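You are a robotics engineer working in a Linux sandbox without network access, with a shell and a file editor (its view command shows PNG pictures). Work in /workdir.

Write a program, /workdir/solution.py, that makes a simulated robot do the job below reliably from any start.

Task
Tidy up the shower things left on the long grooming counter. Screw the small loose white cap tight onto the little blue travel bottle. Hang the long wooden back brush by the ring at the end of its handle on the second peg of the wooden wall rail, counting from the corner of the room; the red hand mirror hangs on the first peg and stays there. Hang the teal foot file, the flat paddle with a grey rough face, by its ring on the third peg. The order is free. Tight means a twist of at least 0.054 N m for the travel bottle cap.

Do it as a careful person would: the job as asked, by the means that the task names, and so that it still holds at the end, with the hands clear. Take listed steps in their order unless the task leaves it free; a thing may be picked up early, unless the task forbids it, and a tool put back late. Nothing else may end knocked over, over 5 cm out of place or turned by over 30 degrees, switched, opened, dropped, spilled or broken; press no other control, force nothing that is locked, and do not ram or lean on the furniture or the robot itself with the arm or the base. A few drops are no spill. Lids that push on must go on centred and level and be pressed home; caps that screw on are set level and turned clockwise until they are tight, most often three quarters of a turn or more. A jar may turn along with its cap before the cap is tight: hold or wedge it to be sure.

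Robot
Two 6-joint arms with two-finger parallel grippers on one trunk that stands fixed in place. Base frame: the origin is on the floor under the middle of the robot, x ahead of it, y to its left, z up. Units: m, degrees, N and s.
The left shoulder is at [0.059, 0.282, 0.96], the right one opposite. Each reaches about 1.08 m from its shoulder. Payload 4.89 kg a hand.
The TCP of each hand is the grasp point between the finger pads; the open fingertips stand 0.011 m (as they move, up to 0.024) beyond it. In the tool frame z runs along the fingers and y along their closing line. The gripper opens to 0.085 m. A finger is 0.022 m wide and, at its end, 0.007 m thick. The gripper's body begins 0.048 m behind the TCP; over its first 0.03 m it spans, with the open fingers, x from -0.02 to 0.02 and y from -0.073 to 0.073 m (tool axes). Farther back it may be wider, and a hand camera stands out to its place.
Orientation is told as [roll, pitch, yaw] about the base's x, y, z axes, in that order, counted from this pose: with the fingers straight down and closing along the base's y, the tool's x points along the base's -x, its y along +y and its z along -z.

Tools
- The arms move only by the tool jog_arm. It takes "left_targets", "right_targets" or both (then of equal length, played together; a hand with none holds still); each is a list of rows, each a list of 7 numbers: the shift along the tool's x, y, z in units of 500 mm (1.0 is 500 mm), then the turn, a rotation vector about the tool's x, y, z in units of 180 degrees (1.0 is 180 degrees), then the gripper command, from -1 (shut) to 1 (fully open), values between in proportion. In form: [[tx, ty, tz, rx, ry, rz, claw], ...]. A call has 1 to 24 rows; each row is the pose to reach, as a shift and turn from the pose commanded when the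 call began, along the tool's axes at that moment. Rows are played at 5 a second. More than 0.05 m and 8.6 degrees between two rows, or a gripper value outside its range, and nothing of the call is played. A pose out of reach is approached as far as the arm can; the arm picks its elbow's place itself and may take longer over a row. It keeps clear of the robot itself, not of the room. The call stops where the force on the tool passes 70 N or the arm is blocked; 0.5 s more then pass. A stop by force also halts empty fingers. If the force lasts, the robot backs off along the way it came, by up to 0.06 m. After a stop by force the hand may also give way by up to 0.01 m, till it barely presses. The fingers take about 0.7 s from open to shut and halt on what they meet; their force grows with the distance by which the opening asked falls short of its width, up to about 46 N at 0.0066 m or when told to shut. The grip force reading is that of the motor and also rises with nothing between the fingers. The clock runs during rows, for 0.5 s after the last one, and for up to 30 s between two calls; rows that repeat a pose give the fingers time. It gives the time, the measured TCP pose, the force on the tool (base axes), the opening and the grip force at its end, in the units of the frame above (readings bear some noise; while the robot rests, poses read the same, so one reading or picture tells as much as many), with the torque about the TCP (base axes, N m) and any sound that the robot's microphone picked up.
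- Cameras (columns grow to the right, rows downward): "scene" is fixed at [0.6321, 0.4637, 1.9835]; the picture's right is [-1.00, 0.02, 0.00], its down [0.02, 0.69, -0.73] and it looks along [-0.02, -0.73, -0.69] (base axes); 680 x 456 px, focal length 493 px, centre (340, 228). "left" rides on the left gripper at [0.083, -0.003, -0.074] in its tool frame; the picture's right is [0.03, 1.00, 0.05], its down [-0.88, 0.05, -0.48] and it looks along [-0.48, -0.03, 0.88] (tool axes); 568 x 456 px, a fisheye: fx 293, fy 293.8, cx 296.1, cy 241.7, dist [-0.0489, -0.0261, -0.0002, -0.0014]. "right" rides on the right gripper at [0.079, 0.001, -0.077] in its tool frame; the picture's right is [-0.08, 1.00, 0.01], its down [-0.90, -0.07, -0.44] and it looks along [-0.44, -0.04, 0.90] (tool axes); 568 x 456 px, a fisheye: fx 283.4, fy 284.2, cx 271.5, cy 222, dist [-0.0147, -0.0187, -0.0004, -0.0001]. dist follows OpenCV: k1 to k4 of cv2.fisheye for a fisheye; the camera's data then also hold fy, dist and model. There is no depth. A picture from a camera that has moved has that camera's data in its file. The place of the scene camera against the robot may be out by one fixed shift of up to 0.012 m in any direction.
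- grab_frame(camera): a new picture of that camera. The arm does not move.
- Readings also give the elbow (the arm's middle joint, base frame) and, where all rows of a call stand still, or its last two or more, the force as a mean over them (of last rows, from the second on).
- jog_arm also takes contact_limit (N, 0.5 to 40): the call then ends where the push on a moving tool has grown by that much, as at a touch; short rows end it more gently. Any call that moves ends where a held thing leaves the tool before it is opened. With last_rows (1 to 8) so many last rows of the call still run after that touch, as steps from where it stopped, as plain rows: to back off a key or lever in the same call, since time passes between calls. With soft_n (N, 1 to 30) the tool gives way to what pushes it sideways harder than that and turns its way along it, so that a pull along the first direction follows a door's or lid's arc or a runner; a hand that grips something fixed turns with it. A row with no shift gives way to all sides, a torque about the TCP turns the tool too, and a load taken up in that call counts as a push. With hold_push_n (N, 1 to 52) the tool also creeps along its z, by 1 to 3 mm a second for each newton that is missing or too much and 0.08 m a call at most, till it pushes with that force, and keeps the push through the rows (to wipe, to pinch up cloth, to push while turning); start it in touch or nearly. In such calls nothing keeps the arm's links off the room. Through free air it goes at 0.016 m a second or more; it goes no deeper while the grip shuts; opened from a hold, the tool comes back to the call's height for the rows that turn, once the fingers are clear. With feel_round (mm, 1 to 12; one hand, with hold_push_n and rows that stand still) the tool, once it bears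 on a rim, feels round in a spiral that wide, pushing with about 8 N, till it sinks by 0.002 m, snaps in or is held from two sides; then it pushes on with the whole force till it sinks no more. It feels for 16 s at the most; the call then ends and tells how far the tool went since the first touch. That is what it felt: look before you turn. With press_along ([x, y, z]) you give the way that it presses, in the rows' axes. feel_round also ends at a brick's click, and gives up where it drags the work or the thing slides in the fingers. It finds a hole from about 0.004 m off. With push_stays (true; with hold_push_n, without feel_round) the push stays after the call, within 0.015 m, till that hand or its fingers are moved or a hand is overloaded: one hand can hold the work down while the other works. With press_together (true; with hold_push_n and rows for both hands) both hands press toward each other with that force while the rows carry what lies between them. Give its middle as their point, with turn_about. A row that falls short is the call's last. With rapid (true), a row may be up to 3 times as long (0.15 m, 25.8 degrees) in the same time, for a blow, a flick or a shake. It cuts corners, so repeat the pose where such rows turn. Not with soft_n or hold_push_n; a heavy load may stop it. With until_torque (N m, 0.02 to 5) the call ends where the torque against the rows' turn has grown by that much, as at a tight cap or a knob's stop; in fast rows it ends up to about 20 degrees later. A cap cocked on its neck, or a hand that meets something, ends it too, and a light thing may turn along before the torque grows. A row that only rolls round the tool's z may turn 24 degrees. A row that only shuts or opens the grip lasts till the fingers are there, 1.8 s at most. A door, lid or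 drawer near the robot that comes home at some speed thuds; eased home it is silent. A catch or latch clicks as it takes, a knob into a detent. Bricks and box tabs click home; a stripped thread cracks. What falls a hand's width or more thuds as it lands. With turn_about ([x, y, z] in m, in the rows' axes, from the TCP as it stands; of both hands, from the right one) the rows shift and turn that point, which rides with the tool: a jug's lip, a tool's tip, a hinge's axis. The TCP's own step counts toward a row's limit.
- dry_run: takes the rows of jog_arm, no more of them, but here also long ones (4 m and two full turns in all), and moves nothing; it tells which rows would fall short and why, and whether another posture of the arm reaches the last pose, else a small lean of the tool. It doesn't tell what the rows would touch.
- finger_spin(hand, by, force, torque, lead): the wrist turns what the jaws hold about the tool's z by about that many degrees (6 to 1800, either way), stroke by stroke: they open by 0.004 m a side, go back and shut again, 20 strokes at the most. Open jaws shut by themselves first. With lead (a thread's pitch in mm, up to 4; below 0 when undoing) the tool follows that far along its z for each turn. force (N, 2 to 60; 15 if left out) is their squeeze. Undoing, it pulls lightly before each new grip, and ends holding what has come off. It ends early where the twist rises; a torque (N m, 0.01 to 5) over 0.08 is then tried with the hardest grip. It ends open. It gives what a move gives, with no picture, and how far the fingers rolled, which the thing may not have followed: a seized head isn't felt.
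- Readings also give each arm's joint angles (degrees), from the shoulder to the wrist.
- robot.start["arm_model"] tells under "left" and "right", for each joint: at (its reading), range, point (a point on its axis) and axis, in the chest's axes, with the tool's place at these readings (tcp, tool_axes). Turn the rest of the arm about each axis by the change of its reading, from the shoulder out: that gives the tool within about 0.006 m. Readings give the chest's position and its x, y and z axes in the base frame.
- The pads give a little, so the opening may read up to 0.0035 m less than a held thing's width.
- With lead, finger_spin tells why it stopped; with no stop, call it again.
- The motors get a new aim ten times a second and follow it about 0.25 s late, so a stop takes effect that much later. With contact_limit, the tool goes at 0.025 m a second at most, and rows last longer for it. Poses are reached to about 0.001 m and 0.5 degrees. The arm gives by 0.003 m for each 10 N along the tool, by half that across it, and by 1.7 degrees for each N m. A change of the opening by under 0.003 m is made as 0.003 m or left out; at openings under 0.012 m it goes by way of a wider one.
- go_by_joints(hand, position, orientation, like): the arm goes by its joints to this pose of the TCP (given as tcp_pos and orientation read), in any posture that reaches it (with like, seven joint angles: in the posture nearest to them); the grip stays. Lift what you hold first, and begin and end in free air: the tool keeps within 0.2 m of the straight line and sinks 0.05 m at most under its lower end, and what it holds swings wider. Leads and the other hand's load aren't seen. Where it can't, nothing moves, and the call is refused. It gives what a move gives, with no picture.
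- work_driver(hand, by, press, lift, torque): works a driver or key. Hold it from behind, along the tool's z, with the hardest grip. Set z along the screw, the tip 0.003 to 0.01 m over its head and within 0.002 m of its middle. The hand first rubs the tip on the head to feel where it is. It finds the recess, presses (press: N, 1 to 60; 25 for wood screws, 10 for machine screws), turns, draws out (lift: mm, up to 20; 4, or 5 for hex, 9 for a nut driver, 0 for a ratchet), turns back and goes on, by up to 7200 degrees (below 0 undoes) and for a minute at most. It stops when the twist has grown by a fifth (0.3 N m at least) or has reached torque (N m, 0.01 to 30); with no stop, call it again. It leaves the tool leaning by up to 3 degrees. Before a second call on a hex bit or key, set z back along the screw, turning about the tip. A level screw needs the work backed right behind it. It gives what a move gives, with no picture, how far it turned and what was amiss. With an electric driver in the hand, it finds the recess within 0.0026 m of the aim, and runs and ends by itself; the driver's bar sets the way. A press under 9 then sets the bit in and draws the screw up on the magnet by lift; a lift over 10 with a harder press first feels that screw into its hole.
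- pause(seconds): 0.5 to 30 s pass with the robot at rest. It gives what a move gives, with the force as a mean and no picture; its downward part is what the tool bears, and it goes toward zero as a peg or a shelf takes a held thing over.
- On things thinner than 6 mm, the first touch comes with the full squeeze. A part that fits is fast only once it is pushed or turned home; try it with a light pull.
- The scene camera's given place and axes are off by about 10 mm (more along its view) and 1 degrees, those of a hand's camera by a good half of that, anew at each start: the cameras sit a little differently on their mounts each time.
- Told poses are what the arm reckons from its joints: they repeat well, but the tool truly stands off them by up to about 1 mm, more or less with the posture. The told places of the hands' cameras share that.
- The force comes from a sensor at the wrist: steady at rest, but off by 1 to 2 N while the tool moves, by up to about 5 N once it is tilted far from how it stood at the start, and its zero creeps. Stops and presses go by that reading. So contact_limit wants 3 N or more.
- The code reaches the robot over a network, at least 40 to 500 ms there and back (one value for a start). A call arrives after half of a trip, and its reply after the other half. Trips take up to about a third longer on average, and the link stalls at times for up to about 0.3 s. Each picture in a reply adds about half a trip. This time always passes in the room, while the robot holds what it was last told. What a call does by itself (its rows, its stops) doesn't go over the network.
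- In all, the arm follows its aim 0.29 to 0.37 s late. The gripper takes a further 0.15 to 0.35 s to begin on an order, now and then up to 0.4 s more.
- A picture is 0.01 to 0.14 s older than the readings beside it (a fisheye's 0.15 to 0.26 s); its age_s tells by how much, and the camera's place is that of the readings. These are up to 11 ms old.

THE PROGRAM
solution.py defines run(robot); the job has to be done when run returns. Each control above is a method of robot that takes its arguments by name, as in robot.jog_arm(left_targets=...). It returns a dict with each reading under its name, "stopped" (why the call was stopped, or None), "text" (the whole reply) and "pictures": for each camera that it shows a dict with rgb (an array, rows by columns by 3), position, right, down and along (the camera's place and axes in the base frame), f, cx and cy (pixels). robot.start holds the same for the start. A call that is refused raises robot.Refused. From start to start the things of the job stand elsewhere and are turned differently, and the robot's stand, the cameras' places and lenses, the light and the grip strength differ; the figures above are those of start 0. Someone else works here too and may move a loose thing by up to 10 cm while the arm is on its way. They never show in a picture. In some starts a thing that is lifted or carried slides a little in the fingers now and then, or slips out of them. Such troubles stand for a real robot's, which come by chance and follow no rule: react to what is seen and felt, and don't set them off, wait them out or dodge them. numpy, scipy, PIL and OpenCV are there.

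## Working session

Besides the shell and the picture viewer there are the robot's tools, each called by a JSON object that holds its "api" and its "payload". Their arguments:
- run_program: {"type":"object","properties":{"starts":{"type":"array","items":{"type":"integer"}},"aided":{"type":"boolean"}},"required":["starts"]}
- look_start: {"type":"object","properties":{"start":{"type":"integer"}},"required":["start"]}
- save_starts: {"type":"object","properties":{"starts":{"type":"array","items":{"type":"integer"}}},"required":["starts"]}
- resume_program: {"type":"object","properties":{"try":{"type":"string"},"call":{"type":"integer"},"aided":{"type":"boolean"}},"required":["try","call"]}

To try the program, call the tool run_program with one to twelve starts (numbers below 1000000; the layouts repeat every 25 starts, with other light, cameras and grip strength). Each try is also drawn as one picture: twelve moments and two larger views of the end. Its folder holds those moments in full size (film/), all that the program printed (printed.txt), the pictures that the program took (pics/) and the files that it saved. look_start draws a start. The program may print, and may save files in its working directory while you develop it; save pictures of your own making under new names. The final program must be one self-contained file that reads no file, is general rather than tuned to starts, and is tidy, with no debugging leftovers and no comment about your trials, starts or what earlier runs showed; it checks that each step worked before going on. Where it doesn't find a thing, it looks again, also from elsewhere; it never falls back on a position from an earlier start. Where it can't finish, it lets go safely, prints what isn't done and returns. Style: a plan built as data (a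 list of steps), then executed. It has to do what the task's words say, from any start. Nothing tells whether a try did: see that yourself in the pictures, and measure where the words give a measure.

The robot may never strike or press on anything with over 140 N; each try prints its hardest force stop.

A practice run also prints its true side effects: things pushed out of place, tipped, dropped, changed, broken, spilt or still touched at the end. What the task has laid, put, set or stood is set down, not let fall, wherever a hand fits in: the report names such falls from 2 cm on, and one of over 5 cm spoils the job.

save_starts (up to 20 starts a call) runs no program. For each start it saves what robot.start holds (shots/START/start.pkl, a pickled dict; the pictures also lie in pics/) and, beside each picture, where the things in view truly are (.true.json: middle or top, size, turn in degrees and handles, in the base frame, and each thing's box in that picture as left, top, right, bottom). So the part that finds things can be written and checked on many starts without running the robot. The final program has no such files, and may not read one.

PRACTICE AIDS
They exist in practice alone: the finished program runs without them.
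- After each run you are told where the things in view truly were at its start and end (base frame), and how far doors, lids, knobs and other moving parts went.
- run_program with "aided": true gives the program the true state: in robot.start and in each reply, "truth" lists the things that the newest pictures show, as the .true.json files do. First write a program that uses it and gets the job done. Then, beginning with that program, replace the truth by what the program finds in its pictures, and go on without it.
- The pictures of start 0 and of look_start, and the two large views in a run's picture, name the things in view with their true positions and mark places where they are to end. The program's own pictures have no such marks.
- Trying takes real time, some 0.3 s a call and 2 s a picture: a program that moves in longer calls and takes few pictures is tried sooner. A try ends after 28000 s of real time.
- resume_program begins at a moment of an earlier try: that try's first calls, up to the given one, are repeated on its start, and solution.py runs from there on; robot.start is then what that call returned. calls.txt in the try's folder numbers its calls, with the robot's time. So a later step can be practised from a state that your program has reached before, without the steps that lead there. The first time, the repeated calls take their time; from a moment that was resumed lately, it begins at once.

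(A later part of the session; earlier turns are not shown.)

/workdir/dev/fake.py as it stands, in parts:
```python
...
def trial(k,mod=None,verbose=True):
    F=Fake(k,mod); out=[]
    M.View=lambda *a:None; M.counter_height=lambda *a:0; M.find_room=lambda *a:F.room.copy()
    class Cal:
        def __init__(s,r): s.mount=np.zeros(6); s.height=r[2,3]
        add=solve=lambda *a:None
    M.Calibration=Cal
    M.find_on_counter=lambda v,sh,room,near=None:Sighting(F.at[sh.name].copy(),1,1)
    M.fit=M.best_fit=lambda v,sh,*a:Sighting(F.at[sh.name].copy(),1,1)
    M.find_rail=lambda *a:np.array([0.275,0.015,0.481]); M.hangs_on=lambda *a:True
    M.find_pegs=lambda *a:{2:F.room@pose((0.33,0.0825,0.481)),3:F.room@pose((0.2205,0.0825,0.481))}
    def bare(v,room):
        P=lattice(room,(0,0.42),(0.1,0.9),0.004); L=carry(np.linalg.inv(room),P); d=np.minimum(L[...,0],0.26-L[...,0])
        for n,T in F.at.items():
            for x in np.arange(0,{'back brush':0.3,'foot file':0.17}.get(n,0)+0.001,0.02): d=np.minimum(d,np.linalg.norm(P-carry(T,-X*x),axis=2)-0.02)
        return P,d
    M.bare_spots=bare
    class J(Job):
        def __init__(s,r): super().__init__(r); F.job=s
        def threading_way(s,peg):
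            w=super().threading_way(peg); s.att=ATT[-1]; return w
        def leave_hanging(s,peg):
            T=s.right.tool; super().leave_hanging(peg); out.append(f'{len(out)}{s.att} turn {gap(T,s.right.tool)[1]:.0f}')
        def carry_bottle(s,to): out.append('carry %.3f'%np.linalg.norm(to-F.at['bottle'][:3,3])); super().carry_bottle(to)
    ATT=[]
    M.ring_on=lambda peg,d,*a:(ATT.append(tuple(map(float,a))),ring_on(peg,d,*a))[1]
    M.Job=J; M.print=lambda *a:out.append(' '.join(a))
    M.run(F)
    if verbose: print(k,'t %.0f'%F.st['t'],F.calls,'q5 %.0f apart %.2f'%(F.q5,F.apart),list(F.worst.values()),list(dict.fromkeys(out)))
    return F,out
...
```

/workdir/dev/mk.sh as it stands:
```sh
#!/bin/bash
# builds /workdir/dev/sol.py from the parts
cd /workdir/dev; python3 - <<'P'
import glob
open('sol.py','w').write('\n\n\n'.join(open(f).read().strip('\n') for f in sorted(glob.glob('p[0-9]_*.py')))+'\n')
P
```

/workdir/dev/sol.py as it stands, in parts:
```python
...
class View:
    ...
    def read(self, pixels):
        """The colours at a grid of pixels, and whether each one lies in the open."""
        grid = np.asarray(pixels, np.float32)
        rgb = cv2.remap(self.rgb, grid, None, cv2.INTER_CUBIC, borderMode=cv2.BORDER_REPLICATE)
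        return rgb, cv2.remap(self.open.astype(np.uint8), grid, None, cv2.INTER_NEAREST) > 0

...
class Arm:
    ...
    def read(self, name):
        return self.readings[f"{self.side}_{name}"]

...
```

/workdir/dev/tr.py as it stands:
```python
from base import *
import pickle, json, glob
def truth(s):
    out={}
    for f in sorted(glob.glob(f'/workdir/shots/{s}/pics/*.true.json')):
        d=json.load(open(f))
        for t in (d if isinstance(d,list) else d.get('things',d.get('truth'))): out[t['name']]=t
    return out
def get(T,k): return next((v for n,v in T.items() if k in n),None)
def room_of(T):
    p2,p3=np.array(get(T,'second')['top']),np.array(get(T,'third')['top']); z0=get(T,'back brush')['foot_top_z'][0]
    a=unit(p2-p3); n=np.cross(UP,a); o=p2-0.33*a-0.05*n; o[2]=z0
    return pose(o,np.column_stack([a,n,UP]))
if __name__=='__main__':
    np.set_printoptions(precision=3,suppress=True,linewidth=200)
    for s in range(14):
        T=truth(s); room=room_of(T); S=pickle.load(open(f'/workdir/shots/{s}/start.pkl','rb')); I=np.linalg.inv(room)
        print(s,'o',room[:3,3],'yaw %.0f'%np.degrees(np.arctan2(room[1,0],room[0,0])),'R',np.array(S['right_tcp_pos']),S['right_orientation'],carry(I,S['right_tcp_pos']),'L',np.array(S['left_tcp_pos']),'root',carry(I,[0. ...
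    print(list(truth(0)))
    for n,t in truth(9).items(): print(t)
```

```bash
cd /workdir/dev && cat p6_job.py p7_plan.py
```

```text
HOVER = 0.125
CARRY = 0.145
ROLL_STOP = -165
PITCH = 0.0027
TIGHT = 0.054


def looking_down(eye, yaw, lean=0, side=0):
    axes = turn(UP, yaw) @ turn(Y, -lean) @ turn(X, side + 180)
    return pose(eye - axes @ EYE, axes)


def looking_at_wall(eye, yaw, tilt):
    axes = turn(UP, yaw) @ turn(X, tilt) @ frame(eye, -Y, UP)[:3, :3] @ turn(UP, 20)
    return pose(eye - axes @ EYE, axes)


def above(point, height, yaw):
    return frame(point + UP * height, -UP, heading(yaw))


def clear_of(tool, bottle):
    """Whether a hand that points down at the counter has room beside the bottle."""
    along, across, _ = np.abs(carry(np.linalg.inv(tool), bottle))
    return along > 0.036 or across > 0.066


def ring_on(peg, depth, yaw, tilt, slant):
    """The pose of a ring at a depth behind the peg's ball, turned so that the arm can hold it there."""
    return peg @ pose(-Y * depth, turn(Y, slant) @ turn(UP, yaw) @ turn(X, tilt)) @ frame((0, 0, 0), Y, UP)


@dataclass
class Load:
    """A thing in the right hand: its pose in the tool's axes, and the tool's pose when it was taken."""
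    shape: Shape
    held: Sighting
    taken_at: np.ndarray


class Job:
    """What is known of the room so far, and the steps that can be done in it."""

    def __init__(self, robot):
        self.robot, self.readings = robot, dict(robot.start)
        self.right, self.left = Arm(robot, self.readings, "right"), Arm(robot, self.readings, "left")
        self.room = self.calibration = self.pegs = self.load = self.bottle_home = self.bottle = self.left_rest = None
        self.overview, self.aside, self.turned = [], np.zeros(3), 0.0

    # Looking

    def rest(self, seconds=0.5):
        self.readings.update(self.robot.pause(seconds=seconds))

    def look(self):
        self.rest()
        picture = self.robot.grab_frame(camera="right")["pictures"]["right"]
        return View(picture, self.calibration.mount if self.calibration else np.zeros(6))

    def look_from(self, tool):
        self.travel(tool)
        return self.look()

    def survey(self):
        """Pictures of the counter from four sides; they are kept till something is taken or goes amiss."""
        if not self.overview:
            self.right.opening = 0.085
            self.overview = [self.look_from(self.room @ looking_down(eye + self.aside, *angles)) for eye, *angles in (
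                ((0.03, 0.28, 0.30), 180, 0, -20), ((0.14, 0.58, 0.30), 90, 0, -15),
                ((0.0, 0.60, 0.32), 190, 0, 12), ((0.12, 0.32, 0.30), 270, 15, 15))]
        return self.overview

    def find(self, shape, views=None, near=None):
        found = find_on_counter(views or self.survey(), shape, self.room, near)
        if found is None:
            raise Setback(f"the {shape.name} is not to be seen")
        return found

    def follow(self, shape, sighting, hover):
        """Looks at a thing from the pose that hover gives for it, till it is where it was last seen."""
        for _ in range(3):
            last, sighting = sighting, self.find(shape, [self.look_from(hover(sighting))], sighting.point)
            if np.all(np.less(gap(last.place, sighting.place), (0.012, 5))):
                return sighting
        raise Setback(f"the {shape.name} does not stay in its place")

    def pinpoint(self, shape, sighting):
        """Measures a round thing from two opposite sides, so that the camera's errors cancel."""
        views = [self.look_from(self.over(sighting.point, HOVER, roll)) for roll in (60, -120)]
        found = best_fit(views, shape, [sighting], (0.01, 0.01, 0.003, 0, 0, 0, 0.03))
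        if found.support < 0.6:
            raise Setback(f"the {shape.name} is not where it was")
        return found

    def confirm(self, shape, sighting):
        """A last look, from close by, at a thing that is about to be taken."""
        found = fit([self.look()], shape, sighting, (0.003, 0.003, 0, 0, 0, bool(shape.length), 0.02), (10, 4, 2))
        if found.support < 0.35 or gap(found.place, sighting.place)[0] > 0.006:
            raise Setback(f"the {shape.name} is not where it was")

    def bare_spot(self, near, radius, suits):
        points, free = bare_spots(self.survey(), self.room)
        for spot in sorted(points[free > radius], key=lambda point: np.linalg.norm(point - near)):
            if suits(spot):
                return spot
        raise Setback("there is no bare place on the counter")

    # Moving

    def hub(self, yaw, height=0.2):
        """A pose over the clear middle of the counter's front; a long load is centred there."""
        middle = self.load.shape.length / 2 - self.load.held.point[0] if self.load else 0
        return self.room @ above(np.array([0.12, 0.45, 0.0]) + heading(yaw) * middle, height, yaw)

    def over(self, point, height, roll):
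        """The right hand's pose, fingers down over a point, with its last joint at the given angle."""
        swing = np.degrees(np.arcsin(self.right.chain.offset / np.linalg.norm((point - self.right.shoulder)[:2])))
        return above(point, height, bearing(point - self.right.shoulder) - swing - roll + 180)

    def travel(self, goal, arm=None):
        """Swings a hand through free air to a pose, or as near to it as the arm reaches."""
        arm = arm or self.right
        goal, trailing = arm.within_reach(goal), 0.0
        if arm is self.right and self.load:
            trailing = max(self.load.shape.length - self.load.held.point[0], 0)
        if not arm.way_is_clear(goal, self.room, trailing):
            self._swing(arm, self.left_rest if arm is self.left else self.hub(-90), trailing)
        self._swing(arm, goal, trailing)

    def _swing(self, arm, goal, trailing):
        if not arm.way_is_clear(goal, self.room, trailing):
            raise Setback(f"the {arm.side} arm has no clear way")
        arm.swing(arm.posture(goal), 0.025 if self.load else 0.04)

    def rise(self, height):
        """Takes the right hand up to a height over the counter, as straight as its reach allows."""
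        tool = self.right.tool
        if tool[2, 3] < self.room[2, 3] + height - 0.005:
            way = line(tool, shifted(tool, UP * (self.room[2, 3] + height - tool[2, 3])), 0.012)
            self.right.play([self.right.within_reach(step) for step in way])

    def take(self, shape, sighting, grasp, opening, squeeze, width):
        """Comes down on a thing with the fingers at the opening, and checks that they shut on its width."""
        self.right.opening = opening
        self.right.move(self.right.within_reach(shifted(grasp, UP * 0.05)), 0.02)
        self.confirm(shape, sighting)
        self.right.move(shifted(grasp, UP * 0.035), 0.02)
        if self.right.move(grasp, 0.004, contact_limit=5) and gap(self.right.tool, grasp)[0] > 0.003:
            raise Setback(f"the fingers met something beside the {shape.name}")
        self.right.grip(squeeze)
        if abs(self.right.read("width") - width) > 0.005:
            raise Setback(f"the fingers missed the {shape.name}")
        held = np.linalg.inv(self.right.tool) @ sighting.place
        held[1, 3] = 0
        self.load, self.overview = Load(shape, Sighting(held, sighting.size), grasp), []

    def check_load(self):
        if self.right.read("width") < self.right.opening + 0.0015:
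            raise Setback(f"the {self.load.shape.name} has slipped out")

    def set_down(self, at):
        """Lowers the load till the counter bears it, with the tool near the given pose, and lets go."""
        self.right.move(shifted(at, UP * 0.016), 0.005, contact_limit=5)
        self.right.move(shifted(at, -UP * 0.002), 0.002, contact_limit=3)
        self.let_go()
        self.rise(CARRY)

    def let_go(self):
        self.load = None
        self.right.grip(max(self.right.read("width") + 0.016, 0.036))

    def recover(self):
        """Lets go of everything safely, brings the hands into free air, and shifts the places to look from."""
        tool = np.linalg.inv(self.room) @ self.right.tool
        if self.load and self.right.read("width") < self.right.opening + 0.0015 or not self.load:
            self.let_go()
        if tool[1, 3] < 0.16 and tool[2, 3] > 0.25:
            self.right.move(self.right.within_reach(self.right.tool @ pose(-UP * 0.1)), 0.01)
        if not self.load or self.load.shape is not BOTTLE:
            self.rise(CARRY)
        self.release_bottle()
        if self.load:
            if self.load.shape is not BOTTLE:
                self.travel(shifted(self.load.taken_at, UP * 0.1))
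            self.set_down(self.load.taken_at)
        self.overview, self.aside = [], turn(UP, 120) @ self.aside + (0.02, 0.02, 0.01)

    # Getting to know the room

    def park_left(self):
        """Turns the left wrist over, so that the hand can come in level, and leaves it out of the way."""
        self.left.opening = 0.05
        if self.left.joints[4] > 0:
            self.left.swing(np.array([-30, -20, 95, 75, 90, 0]))
            self.left.swing(np.array([-30, -20, 95, -5, 25, 0]))
        self.left.change_posture(np.array([-30, -20, 95, -25, -25, 0]))
        self.left_rest = self.left.tool

    def find_counter(self):
        views = [self.look()]
        tool = self.right.tool
        self.right.move(shifted(tool, (0, 0.15, 0) if tool[1, 3] < -0.17 else (0.04, -0.17, -0.02)))
        views.append(self.look())
        self.room = find_room(views, counter_height(*views), np.arange(-60, 61, 1.5))

    def calibrate(self):
        calibration = Calibration(self.room)
        for view in self.survey():
            calibration.add(view)
        calibration.solve()
        self.calibration, self.room[2, 3] = calibration, calibration.height

    def touch_counter(self):
        """Feels the counter's height with the shut fingertips, which also settles the camera's place."""
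        bottle = self.find(BOTTLE).point
        spot = self.bare_spot(self.hub(0)[:3, 3], 0.05, lambda point: np.linalg.norm(point - bottle) > 0.11)
        self.right.opening = 0.0
        view = self.look_from(self.over(spot, CARRY, 0))
        self.right.move(self.over(spot, FINGERTIPS + 0.035, 0), 0.02)
        if (not self.right.move(self.over(spot, FINGERTIPS + 0.008, 0), 0.004, contact_limit=4)
                and not self.right.move(self.over(spot, FINGERTIPS - 0.012, 0), 0.001, contact_limit=3)):
            raise Setback("the counter was not felt")
        height = self.right.tool[2, 3] - FINGERTIPS
        self.rise(CARRY)
        if abs(height - self.room[2, 3]) > 0.008:
            raise Setback("the counter was felt at another height than it was seen")
        self.calibration.height, self.calibration.doubt, self.room[2, 3] = height, 0.0001, height
        self.calibration.add(view)
        self.calibration.solve()

    def find_pegs(self):
        self.right.opening = 0.03
        views = [self.look_from(self.room @ looking_at_wall(self.aside + (0.0, 0.33, 0.52), 56, 10))]
        rail = find_rail(views[0], self.room)
        for offset, yaw, tilt in (((-0.155, 0.2, 0.06), 45, 15), ((0.0, 0.21, 0.02), 40, 5)):
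            views.append(self.look_from(self.room @ looking_at_wall(rail + offset + self.aside / 2, yaw, tilt)))
        self.pegs = find_pegs(views, self.room, rail)

    # Hanging

    def handle_grasp(self, thing, from_ring, bottle):
        """A grasp across the handle near the given distance from the ring, with the camera over the ring."""
        for twist, more in itertools.product((0, 5, -5), (0, -0.01, 0.012, -0.02)):
            tips = thing.place @ pose((-from_ring - more, 0, 0.0004 * abs(twist) - 0.003), turn(X, 180 + twist))
            grasp = tips @ pose(-UP * FINGERTIPS)
            if self.right.reaches(grasp, shifted(grasp, UP * 0.035)) and (bottle is None or clear_of(grasp, bottle)):
                return grasp
        return None

    def pick_by_handle(self, shape, from_ring):
        def hover(sighting):
            return above(carry(sighting.place, -X * (from_ring + 0.02)), HOVER, bearing(sighting.place[:3, 0]))

        thing, bottle = self.find(shape), find_on_counter(self.survey(), BOTTLE, self.room)
        if bottle and self.handle_grasp(thing, from_ring, bottle.point) is None:
            self.shift_bottle(lambda spot: np.linalg.norm((spot - hover(thing)[:3, 3])[:2]) > 0.11)
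            thing, bottle = self.find(shape), None
        self.right.opening = 0.04
        thing = self.follow(shape, thing, hover)
        bottle = find_on_counter([self.look()], BOTTLE, self.room, thing.point) or bottle
        grasp = self.handle_grasp(thing, from_ring, bottle and bottle.point)
        if grasp is None:
            raise Setback(f"the {shape.name} cannot be reached")
        self.take(shape, thing, grasp, 0.036, 0.0, 0.0185)
        self.rise(CARRY)

    def measure_ring(self):
        """Finds anew how the ring lies in the hand, since it may have slid or sagged."""
        view, held, tool = self.look(), self.load.held, self.right.tool
        self.check_load()
        changes = sorted(itertools.product(np.arange(-8, 9), np.arange(-4, 5)), key=lambda change: np.hypot(*change))
        guesses = [Sighting(tool @ pose(X * 0.003 * slide, turn(Y, 5 * sag)) @ held.place, held.size)
                   for slide, sag in changes]
        found = best_fit([view], off_counter(self.load.shape), guesses, (0.01, 0.003, 0.005, 1, 2, 2, 0))
        if found.support < 0.7:
            raise Setback(f"the ring of the {self.load.shape.name} is not to be seen in the hand")
        held.place = np.linalg.inv(tool) @ found.place

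    def holding_at(self, place):
        return place @ np.linalg.inv(self.load.held.place)

    def threading_way(self, peg):
        """Ring poses before the ball, just past it and on the shaft, as square and upright as the arm can hold them."""
        attitudes = itertools.product(np.arange(0, 46, 1.5), (8, 12, 16, 20), (0, -6, 8, 16))
        for attitude in sorted(attitudes, key=lambda a: np.hypot(*a[:2]) ** 2 / 40 + 0.3 * a[1] + 0.5 * abs(a[2])):
            over_ball = ring_on(peg, 0, *attitude)
            way = [over_ball @ pose(UP * 0.03), over_ball @ pose(-UP * 0.003), ring_on(peg, 0.031, *attitude)]
            if self.right.reaches(*map(self.holding_at, way)):
                return way
        raise Setback("the peg is out of reach")

    def thread(self, peg):
        """Passes the ring over the peg and lowers it; tells whether the peg bears it, and backs out if not."""
        self.measure_ring()
        before, past, home = map(self.holding_at, self.threading_way(peg))
        self.right.move(before, 0.015)
        self.right.play(line(before, past, 0.003) + line(past, home, 0.004), contact_limit=6)
        depth = -carry(np.linalg.inv(peg) @ self.right.tool, self.load.held.point)[1]
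        level = self.right.tool
        if depth > 0.016 and self.right.move(shifted(level, -UP * 0.016), 0.0015, contact_limit=3):
            return True
        self.right.play(line(self.right.tool, level, 0.004) + line(level, before, 0.006))
        return False

    def leave_hanging(self, peg):
        """Opens the fingers, eases the handle between them to the plumb, and backs away."""
        tool = self.right.tool
        ring = tool @ self.load.held.place
        pivot, slant = pose(ring[:3, 3], peg[:3, :3]), np.degrees(np.arcsin(ring[:3, 0] @ peg[:3, 0]))
        eased = (pivot @ pose(axes=turn(UP, yaw) @ turn(Y, -slant * share)) @ np.linalg.inv(pivot) @ tool
                 for share, yaw in itertools.product(np.linspace(1, 0, 11), (0, 4, 8)))
        self.let_go()
        self.right.move(next(filter(self.right.reaches, eased), tool), 0.004, 3)
        self.right.move(self.right.within_reach(self.right.tool @ pose(-UP * 0.1)), 0.012)

    def hang(self, shape, from_ring, number):
        peg = self.pegs[number]
        self.pick_by_handle(shape, from_ring)
        self.travel(self.hub(180, 0.16))
        self.travel(self.hub(-90))
        self.measure_ring()
        before = self.holding_at(self.threading_way(peg)[0])
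        self.travel(shifted(before, peg[:3, :3] @ (-0.05, 0.08, 0)))
        self.right.move(before, 0.02)
        if not any(self.thread(peg @ pose(0.003 * nudge)) for nudge in (0 * X, 0 * X, X, -X, UP, -UP)):
            raise Setback(f"the {shape.name} did not go onto its peg")
        self.leave_hanging(peg)
        if not any(hangs_on(self.look(), peg) for _ in range(3)):
            raise Setback(f"the {shape.name} is not to be seen on its peg")

    # Moving the bottle

    def side_hold(self, spot):
        """The left hand's pose round a bottle that stands at the spot."""
        along = unit(heading(bearing(spot - self.left.shoulder)) - UP * 0.325)
        return frame(spot + UP * 0.043 - along * 0.01, along, UP)

    def can_cap_at(self, spot):
        return self.left.reaches(self.side_hold(spot) @ pose(UP * 0.01)) and self.right.reaches(self.over(spot, HOVER, 0))

    def carry_bottle(self, to):
        """Takes the bottle from above, carries it just clear of the counter and stands it at the spot."""
        self.right.opening = 0.046
        bottle = self.follow(BOTTLE, self.find(BOTTLE), lambda seen: self.over(seen.point, CARRY, 0))
        way = (to - bottle.point) * (1, 1, 0)
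        grasps = (self.over(bottle.point, 0.05, 0) @ pose(axes=turn(Y, -lean)) @ pose(-UP * 0.013)
                  for lean in range(0, 25, 4))
        grasp = next((g for g in grasps if self.right.reaches(shifted(g, UP * 0.06), shifted(g, way + UP * 0.06))), None)
        if grasp is None:
            raise Setback("the bottle is out of reach")
        self.take(BOTTLE, bottle, grasp, 0.046, 2 * BOTTLE_RADIUS * bottle.size - 0.004, 2 * BOTTLE_RADIUS)
        if self.bottle_home is None:
            self.bottle_home = bottle.point
        self.right.move(shifted(grasp, UP * 0.016), 0.006)
        if self.right.move(shifted(grasp, way + UP * 0.016), 0.005, contact_limit=5):
            raise Setback("the bottle met something on its way")
        self.check_load()
        self.set_down(shifted(grasp, way))
        self.find(BOTTLE, [self.look()], to)

    def shift_bottle(self, suits):
        self.carry_bottle(self.bare_spot(self.find(BOTTLE).point, 0.04, lambda at: suits(at) and self.can_cap_at(at)))

    def bring_bottle_within_reach(self):
        if not self.can_cap_at(self.find(BOTTLE).point):
            self.shift_bottle(lambda spot: self.can_cap_at(spot + 0.02 * heading(bearing(spot))))

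    def put_bottle_back(self):
        if self.bottle_home is not None:
            self.carry_bottle(self.bottle_home)

    # Capping

    def pick_cap(self, bottle):
        cap = self.find(CAP)
        self.right.opening = 0.036
        cap = self.follow(CAP, cap, lambda seen: self.over(seen.point, HOVER, 60))
        cap = self.pinpoint(CAP, cap)
        cap.place[2, 3] = self.room[2, 3]
        grasps = (self.over(cap.point, FINGERTIPS + 0.002, roll) for roll in range(-120, 90, 15))
        grasp = next((g for g in grasps if clear_of(g, bottle.point) and self.right.reaches(g)), None)
        if grasp is None:
            self.shift_bottle(lambda spot: np.linalg.norm(spot - cap.point) > 0.08)
            raise Setback("the bottle stood too near the cap")
        self.travel(shifted(grasp, UP * 0.1))
        self.take(CAP, cap, grasp, 0.036, 0.0, 2 * CAP_RADIUS)
        self.rise(CARRY)

    def hold_bottle(self, bottle):
        """Puts the left hand round the bottle, with the right one watching from above."""
        bottle = self.follow(BOTTLE, bottle, lambda seen: self.over(seen.point, CARRY, -130) @ pose(-X * 0.01))
        if not self.can_cap_at(bottle.point):
            raise Setback("the bottle is out of reach")
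        hold = self.side_hold(bottle.point)
        self.travel(shifted(hold, UP * 0.05) @ pose(-UP * 0.1), self.left)
        self.left.move(hold @ pose(-UP * 0.06), 0.02)
        self.confirm(BOTTLE, bottle)
        if self.left.move(hold, 0.005, contact_limit=6):
            raise Setback("the left hand met something on its way to the bottle")
        self.left.grip(2 * BOTTLE_RADIUS * bottle.size - 0.004)
        view = self.look()
        view.open[:] = True
        held = fit([view], HELD_BOTTLE, bottle, (0.003, 0.003, 0, 0, 0, 0, 0))
        if self.left.read("width") < self.left.opening + 0.0015 or held.support < 0.4:
            raise Setback("the left hand missed the bottle")
        self.bottle = held

    def release_bottle(self):
        self.bottle = None
        if self.left_rest is not None and gap(self.left.tool, self.left_rest)[0] > 0.02:
            self.left.grip(0.05)
            self.left.move(self.left.tool @ pose(-UP * 0.07), 0.01)
            self.left.move(shifted(self.left.tool, UP * 0.08))
            self.left.swing(self.left.posture(self.left_rest))

    def on_neck(self, height, roll):
        return self.over(self.bottle.point, BOTTLE_HEIGHT * self.bottle.size + height, roll)

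    def screw(self, degrees, angle, **options):
        return self.right.move(self.right.tool @ pose(UP * PITCH * degrees / 360, turn(UP, degrees)),
                               angle=angle, **options)

    def start_thread(self):
        """Feels the cap onto the neck and turns it; tells whether it then stands a light pull."""
        self.check_load()
        over = self.on_neck(0.036, ROLL_STOP + 12) @ pose(-self.load.held.point * (1, 1, 0))
        self.right.move(over, 0.01)
        if not self.right.move(shifted(over, -UP * 0.022), 0.001, contact_limit=3):
            raise Setback("the bottle's neck was not felt")
        self.right.play([self.right.tool] * 3, hold_push_n=6, feel_round=4)
        self.screw(-10, 2, hold_push_n=6)
        self.screw(110, 8, hold_push_n=6)
        low = self.right.tool
        if self.right.move(shifted(low, UP * 0.005), 0.0005, contact_limit=4):
            return True
        self.right.move(shifted(low, UP * (over[2, 3] - low[2, 3])), 0.004)
        return False

    def put_cap_on(self):
        self.bring_bottle_within_reach()
        bottle = self.find(BOTTLE)
        self.pick_cap(bottle)
        self.hold_bottle(bottle)
        if not any(self.start_thread() for _ in range(3)):
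            raise Setback("the cap did not take the thread")
        self.let_go()

    def twist(self):
        """The torque against clockwise turning, as a mean of some readings at rest."""
        readings = []
        for _ in range(3):
            self.rest()
            readings.append(self.right.read("moment")[2])
        return np.mean(readings)

    def tighten_cap(self):
        if self.bottle is None:
            self.hold_bottle(self.find(BOTTLE))
            self.right.opening = 0.036
            self.right.move(self.on_neck(0.04, ROLL_STOP))
        for _ in range(8):
            self.right.move(self.on_neck(0.016, ROLL_STOP), 0.005)
            self.right.grip(0.0)
            if abs(self.right.read("width") - 2 * CAP_RADIUS) > 0.004:
                raise Setback("the cap is not on the bottle")
            idle = self.twist()
            if self.screw(46, 2, until_torque=0.1) or self.screw(46, 2, until_torque=0.1):
                for _ in range(12):
                    self.screw(1.5, 1.5)
                    if self.right.read("moment")[2] - idle > 2.5 * TIGHT and self.twist() - idle > 2 * TIGHT:
                        return
            self.right.grip(0.032)
        raise Setback("the cap did not get tight")

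    def clear_hands(self):
        self.let_go()
        self.rise(CARRY)
        self.release_bottle()

    def withdraw(self):
        self.travel(shifted(self.hub(-120), UP * 0.06))
@dataclass(frozen=True)
class Step:
    name: str
    action: object
    arguments: tuple = ()
    needs: str = None
    tries: int = 4


PLAN = [
    Step("park the left arm", Job.park_left),
    Step("find the counter", Job.find_counter),
    Step("calibrate the camera", Job.calibrate, needs="find the counter"),
    Step("feel the counter's height", Job.touch_counter, needs="calibrate the camera"),
    Step("find the pegs", Job.find_pegs, needs="calibrate the camera"),
    Step("hang the back brush", Job.hang, (BRUSH, 0.08, 2), needs="find the pegs"),
    Step("hang the foot file", Job.hang, (FILE, 0.06, 3), needs="find the pegs"),
    Step("put the cap on", Job.put_cap_on, needs="calibrate the camera"),
    Step("tighten the cap", Job.tighten_cap, needs="put the cap on"),
    Step("let go of the bottle", Job.clear_hands, needs="tighten the cap"),
    Step("put the bottle back", Job.put_bottle_back, needs="calibrate the camera"),
    Step("withdraw", Job.withdraw, needs="find the counter"),
]


def attempt(job, name, action, *arguments):
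    try:
        action(job, *arguments)
    except (Setback, job.robot.Refused) as trouble:
        print(f"{name}: {trouble}")
        return False
    return True


def run(robot):
    job, done = Job(robot), [None]
    for step in PLAN:
        for _ in range(step.tries if step.needs in done else 0):
            if attempt(job, step.name, step.action, *step.arguments):
                done.append(step.name)
                break
            if job.room is not None:
                attempt(job, "recover", Job.recover)
    undone = [step.name for step in PLAN if step.name not in done]
    print("Not done: " + ", ".join(undone) if undone else "All done.")
```

```bash
cd /workdir/dev && python3 - <<'P'
s=open('fake.py').read()
s=s.replace("M.View=lambda *a:None;","M.View=lambda *a:type('V',(),dict(open=np.zeros(1)));")
open('fake.py','w').write(s)
P
./mk.sh && time python3 fake.py
```

```text
0 t 323 91 q5 150 apart 0.18 [0.055, -0.005, -0.024, 0.158, 0.067] ['0(27.0, 8.0, 0.0) turn 5', '1(27.0, 8.0, 0.0) turn 5', 'All done.']
1 t 329 95 q5 151 apart 0.18 [0.041, -0.007, 0.049, 0.167, 0.213] ['0(33.0, 8.0, 0.0) turn 5', '1(33.0, 8.0, 0.0) turn 5', 'All done.']
2 t 328 91 q5 151 apart 0.18 [0.118, 0.038, 0.076, 0.132, 0.213] ['0(18.0, 8.0, 0.0) turn 4', '1(15.0, 8.0, 0.0) turn 6', 'All done.']
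3 t 424 123 q5 150 apart 0.18 [0.042, -0.012, -0.024, 0.129, 0.078] ['0(31.5, 8.0, 0.0) turn 5', '1(31.5, 8.0, 0.0) turn 5', 'carry 0.066', 'All done.']
4 t 424 123 q5 150 apart 0.18 [0.049, -0.012, -0.024, 0.104, 0.109] ['0(30.0, 8.0, 0.0) turn 5', '1(30.0, 8.0, 0.0) turn 5', 'carry 0.060', 'All done.']
5 t 330 93 q5 150 apart 0.18 [0.045, -0.019, 0.059, 0.172, 0.207] ['0(34.5, 8.0, 8.0) turn 13', '1(30.0, 8.0, 0.0) turn 5', 'All done.']
6 t 328 94 q5 150 apart 0.18 [0.046, -0.003, 0.026, 0.159, 0.211] ['0(31.5, 8.0, 0.0) turn 5', '1(31.5, 8.0, 0.0) turn 5', 'All done.']
7 t 316 89 q5 151 apart 0.18 [0.056, -0.005, -0.024, 0.17, 0.049] ['0(28.5, 8.0, 0.0) turn 5', '1(27.0, 8.0, 0.0) turn 5', 'All done.']
8 t 323 93 q5 151 apart 0.18 [0.037, -0.012, 0.073, 0.169, 0.148] ['0(34.5, 8.0, 0.0) turn 5', '1(33.0, 8.0, 0.0) turn 5', 'All done.']
9 t 328 95 q5 150 apart 0.18 [0.046, -0.003, 0.02, 0.163, 0.191] ['0(31.5, 8.0, 0.0) turn 5', '1(31.5, 8.0, 0.0) turn 5', 'All done.']
10 t 323 92 q5 151 apart 0.18 [0.057, -0.004, -0.022, 0.17, 0.087] ['0(28.5, 8.0, 0.0) turn 5', '1(27.0, 8.0, 0.0) turn 5', 'All done.']
11 t 339 102 q5 151 apart 0.18 [0.038, -0.012, -0.024, 0.087, 0.049] ['0(34.5, 8.0, 0.0) turn 5', '1(34.5, 8.0, 0.0) turn 5', 'All done.']
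12 t 328 95 q5 150 apart 0.18 [0.048, -0.018, 0.05, 0.17, 0.174] ['0(39.0, 12.0, 0.0) turn 8', '1(28.5, 8.0, 0.0) turn 5', 'All done.']
13 t 322 91 q5 151 apart 0.18 [0.067, 0.002, -0.024, 0.158, 0.031] ['0(30.0, 12.0, 0.0) turn 7', '1(21.0, 8.0, 0.0) turn 4', 'All done.']
real	0m30.287s
user	0m30.379s
sys	0m0.068s
```

```bash
cd /workdir/dev && cat sol.py wrap.py > ../solution.py
```

```text
(no output)
```

{"api": "run_program", "payload": {"starts": [1,2,5,12], "aided": true}}

```text
start 1: the program ran to its end; ended at 353 s after 185 calls; force stops 0; side effects: none; picture: runs/019_start1/film.png
truly, at the start (base frame, m): travel shampoo bottle middle [0.618, -0.284, 0.908], turned 146.0 degrees; back brush middle [0.807, -0.26, 0.88], turned -90.0 degrees; second peg top [0.934, -0.544, 1.352], turned 179.0 degrees; pumice foot file middle [0.708, -0.304, 0.872], turned -78.0 degrees; third peg top [0.824, -0.542, 1.352], turned 179.0 degrees
truly, at the end (base frame, m): travel shampoo bottle middle [0.619, -0.284, 0.908], turned 145.0 degrees; back brush middle [0.934, -0.53, 1.191], turned -169.0 degrees; second peg top [0.934, -0.544, 1.352], turned 179.0 degrees; pumice foot file middle [0.822, -0.546, 1.259], turned -123.0 degrees; third peg top [0.824, -0.542, 1.352], turned 179.0 degrees; travel bottle cap middle [0.619, -0.284, 0.946], turned 107.0 degrees; sponge middle [0.915, -0.049, 0.883]; gel nail tip stand middle [0.971, -0.188, 0.883], turned -35.0 degrees; rechargeable battery middle [0.968, -0.289, 0.893], turned -111.0 degrees; curling iron clamp middle [0.908, -0.393, 0.906], turned to -0.0 degrees (shut 0.0, open 22.0); toothbrush middle [0.972, 0.025, 0.876], turned -93.0 degrees; gel nail tip stand middle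 [1.028, -0.127, 0.883], turned -47.0 degrees; rechargeable battery middle [0.971, -0.335, 0.893], turned -133.0 degrees; gel nail tip stand middle [1.023, -0.261, 0.883], turned 51.0 degrees; comb middle [0.996, 0.066, 0.87], turned -90.0 degrees; curling iron middle [0.907, -0.405, 0.884], turned -91.0 degrees
truly, parts that move: curling iron clamp turns from 0 (shut) to 22 (open) degrees: -0 at the start, -0 to -0 on the way, -0 at the end; curling iron switch slides from 0 (shut) to 12 (open) mm: 0 at the start, 0 to 0 on the way, 0 at the end; right counter top drawer slides from 0 (shut) to 504 (open) mm: 81.1 at the start, 81.1 to 81.1 on the way, 81.1 at the end; nail lamp start button slides from 0 (shut) to 3 (open) mm: -0 at the start, -0 to -0 on the way, -0 at the end; battery tester test button slides from 0 (shut) to 3 (open) mm: -0 at the start, -0 to -0 on the way, -0 at the end
All done.

start 2: the program ran to its end; ended at 455 s after 253 calls; force stops 0; side effects: none; picture: runs/019_start2/film.png
truly, at the start (base frame, m): travel shampoo bottle middle [0.409, -0.428, 0.908], turned 112.0 degrees; back brush middle [0.399, -0.705, 0.88], turned -143.0 degrees; second peg top [0.321, -0.991, 1.351], turned 140.0 degrees; pumice foot file middle [0.321, -0.645, 0.872], turned -143.0 degrees; third peg top [0.236, -0.921, 1.351], turned 140.0 degrees
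truly, at the end (base frame, m): travel shampoo bottle middle [0.408, -0.428, 0.908], turned 112.0 degrees; back brush middle [0.329, -0.979, 1.191], turned 143.0 degrees; second peg top [0.321, -0.991, 1.351], turned 140.0 degrees; pumice foot file middle [0.224, -0.891, 0.887], turned 129.0 degrees; third peg top [0.236, -0.921, 1.351], turned 140.0 degrees; travel bottle cap middle [0.408, -0.428, 0.946], turned 155.0 degrees; sponge middle [0.615, -0.592, 0.883]; gel nail tip stand middle [0.615, -0.741, 0.883], turned -40.0 degrees; gel nail tip stand middle [0.592, -0.769, 0.883], turned -40.0 degrees; gel nail tip stand middle [0.569, -0.796, 0.883], turned -40.0 degrees; curling iron clamp middle [0.395, -0.857, 0.906], turned to -0.0 degrees (shut 0.0, open 22.0); toothbrush middle [0.706, -0.57, 0.875], turned -132.0 degrees; rechargeable battery middle [0.536, -0.851, 0.893], turned -130.0 degrees; comb middle [0.734, -0.535, 0.87], turned -127.0 degrees; rechargeable battery middle [0.517, -0.874, 0.893], turned -130.0 degrees; curling iron middle [0.387, -0.866, 0.883], turned -130.0 degrees
truly, parts that move: curling iron clamp turns from 0 (shut) to 22 (open) degrees: -0 at the start, -0 to -0 on the way, -0 at the end; curling iron switch slides from 0 (shut) to 12 (open) mm: 0 at the start, 0 to 0 on the way, 0 at the end; right counter top drawer slides from 0 (shut) to 504 (open) mm: 0 at the start, 0 to 0 on the way, 0 at the end; battery tester test button slides from 0 (shut) to 3 (open) mm: -0 at the start, -0 to -0 on the way, -0 at the end; nail lamp start button slides from 0 (shut) to 3 (open) mm: -0 at the start, -0 to -0 on the way, -0 at the end; sensor soap dispenser lid turns from 0 (shut) to 100 (open) degrees: -0 at the start, -0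 to -0 on the way, -0 at the end
hang the back brush: stopped in row 5 (right hand): the held thing left the tool; the commanded pose is now the measured one
hang the foot file: stopped in row 5 (right hand): the held thing left the tool; the commanded pose is now the measured one
hang the foot file: stopped in row 5 (right hand): the held thing left the tool; the commanded pose is now the measured one
hang the foot file: the foot file is not to be seen
hang the foot file: the foot file is not to be seen
Not done: hang the foot file

start 5: the program ran to its end; ended at 436 s after 252 calls; force stops 0; side effects: none; picture: runs/019_start5/film.png
truly, at the start (base frame, m): travel shampoo bottle middle [0.695, -0.186, 0.901], turned 20.0 degrees; back brush middle [0.88, -0.268, 0.873], turned -98.0 degrees; second peg top [1.024, -0.531, 1.344], turned -178.0 degrees; pumice foot file middle [0.75, -0.281, 0.865], turned -140.0 degrees; third peg top [0.914, -0.535, 1.344], turned -178.0 degrees
truly, at the end (base frame, m): travel shampoo bottle middle [0.752, -0.033, 0.901], turned -2.0 degrees; back brush middle [1.025, -0.524, 1.184], turned -18.0 degrees; second peg top [1.024, -0.531, 1.344], turned -178.0 degrees; pumice foot file middle [0.915, -0.535, 1.251], turned -21.0 degrees; third peg top [0.914, -0.535, 1.344], turned -178.0 degrees; travel bottle cap middle [0.752, -0.033, 0.941], turned 29.0 degrees; sponge middle [0.974, -0.037, 0.875]; gel nail tip stand middle [1.074, -0.148, 0.876], turned 2.0 degrees; gel nail tip stand middle [1.075, -0.184, 0.876], turned 2.0 degrees; toothbrush middle [1.027, 0.04, 0.868], turned -90.0 degrees; curling iron clamp middle [0.989, -0.381, 0.899], turned to -0.0 degrees (shut 0.0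, open 22.0); gel nail tip stand middle [1.077, -0.22, 0.876], turned 2.0 degrees; comb middle [1.024, 0.085, 0.863], turned -85.0 degrees; rechargeable battery middle [1.09, -0.283, 0.885], turned -88.0 degrees; rechargeable battery middle [1.091, -0.313, 0.885], turned -88.0 degrees; curling iron middle [0.989, -0.394, 0.876], turned -88.0 degrees
truly, parts that move: curling iron clamp turns from 0 (shut) to 22 (open) degrees: -0 at the start, -0 to -0 on the way, -0 at the end; battery tester test button slides from 0 (shut) to 3 (open) mm: -0 at the start, -0 to -0 on the way, -0 at the end; curling iron switch slides from 0 (shut) to 12 (open) mm: 0 at the start, 0 to 0 on the way, 0 at the end; right counter top drawer slides from 0 (shut) to 504 (open) mm: 0 at the start, 0 to 0 on the way, 0 at the end; nail lamp start button slides from 0 (shut) to 3 (open) mm: -0 at the start, -0 to -0 on the way, -0 at the end; sensor soap dispenser lid turns from 0 (shut) to 100 (open) degrees: -0 at the start, -0 to -0 on the way, -0 at the end
hang the back brush: the back brush is not to be seen on its peg
hang the back brush: the back brush is not to be seen
hang the back brush: the back brush is not to be seen
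hang the back brush: the back brush is not to be seen
put the cap on: the bottle's neck was not felt
put the cap on: the bottle is not to be seen
put the cap on: the bottle is not to be seen
put the cap on: the bottle is not to be seen
Not done: hang the back brush, put the cap on, tighten the cap, let go of the bottle

start 12: the program ran to its end; ended at 464 s after 219 calls; force stops 0; side effects: none; picture: runs/019_start12/film.png
truly, at the start (base frame, m): travel shampoo bottle middle [0.719, 0.081, 0.893], turned -80.0 degrees; back brush middle [0.888, -0.229, 0.865], turned -94.0 degrees; second peg top [1.044, -0.494, 1.336], turned -175.0 degrees; pumice foot file middle [0.774, -0.291, 0.857], turned -110.0 degrees; third peg top [0.934, -0.504, 1.336], turned -175.0 degrees
truly, at the end (base frame, m): travel shampoo bottle middle [0.754, -0.002, 0.893], turned -12.0 degrees; back brush middle [1.042, -0.483, 1.176], turned -121.0 degrees; second peg top [1.044, -0.494, 1.336], turned -175.0 degrees; pumice foot file middle [0.933, -0.499, 1.243], turned -175.0 degrees; third peg top [0.934, -0.504, 1.336], turned -175.0 degrees; travel bottle cap middle [0.754, -0.002, 0.932], turned 6.0 degrees; sponge middle [0.971, -0.003, 0.867]; gel nail tip stand middle [1.076, -0.109, 0.868], turned 5.0 degrees; gel nail tip stand middle [1.079, -0.145, 0.868], turned 5.0 degrees; curling iron clamp middle [1.001, -0.346, 0.891], turned to -0.0 degrees (shut 0.0, open 22.0); toothbrush middle [1.019, 0.076, 0.86], turned -87.0 degrees; gel nail tip stand middle [1.082, -0.181, 0.868], turned 5.0 degrees; comb middle [1.015, 0.121, 0.855], turned -82.0 degrees; rechargeable battery middle [1.098, -0.243, 0.878], turned -85.0 degrees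; rechargeable battery middle [1.1, -0.273, 0.878], turned -85.0 degrees; curling iron middle [1.003, -0.358, 0.868], turned -85.0 degrees
truly, parts that move: curling iron clamp turns from 0 (shut) to 22 (open) degrees: -0 at the start, -0 to -0 on the way, -0 at the end; curling iron switch slides from 0 (shut) to 12 (open) mm: 0 at the start, 0 to 0 on the way, 0 at the end; right counter top drawer slides from 0 (shut) to 504 (open) mm: 0 at the start, 0 to 0 on the way, 0 at the end; nail lamp start button slides from 0 (shut) to 3 (open) mm: -0 at the start, -0 to -0 on the way, -0 at the end; battery tester test button slides from 0 (shut) to 3 (open) mm: -0 at the start, -0 to -0 on the way, -0 at the end; counter right door turns from 0 (shut) to 95 (open) degrees: 8 at the start, 8 to 8 on the way, 8 at the end
put the cap on: the cap did not take the thread
put the cap on: the bottle is not to be seen
put the cap on: the bottle is not to be seen
put the cap on: the bottle is not to be seen
Not done: put the cap on, tighten the cap, let go of the bottle
```

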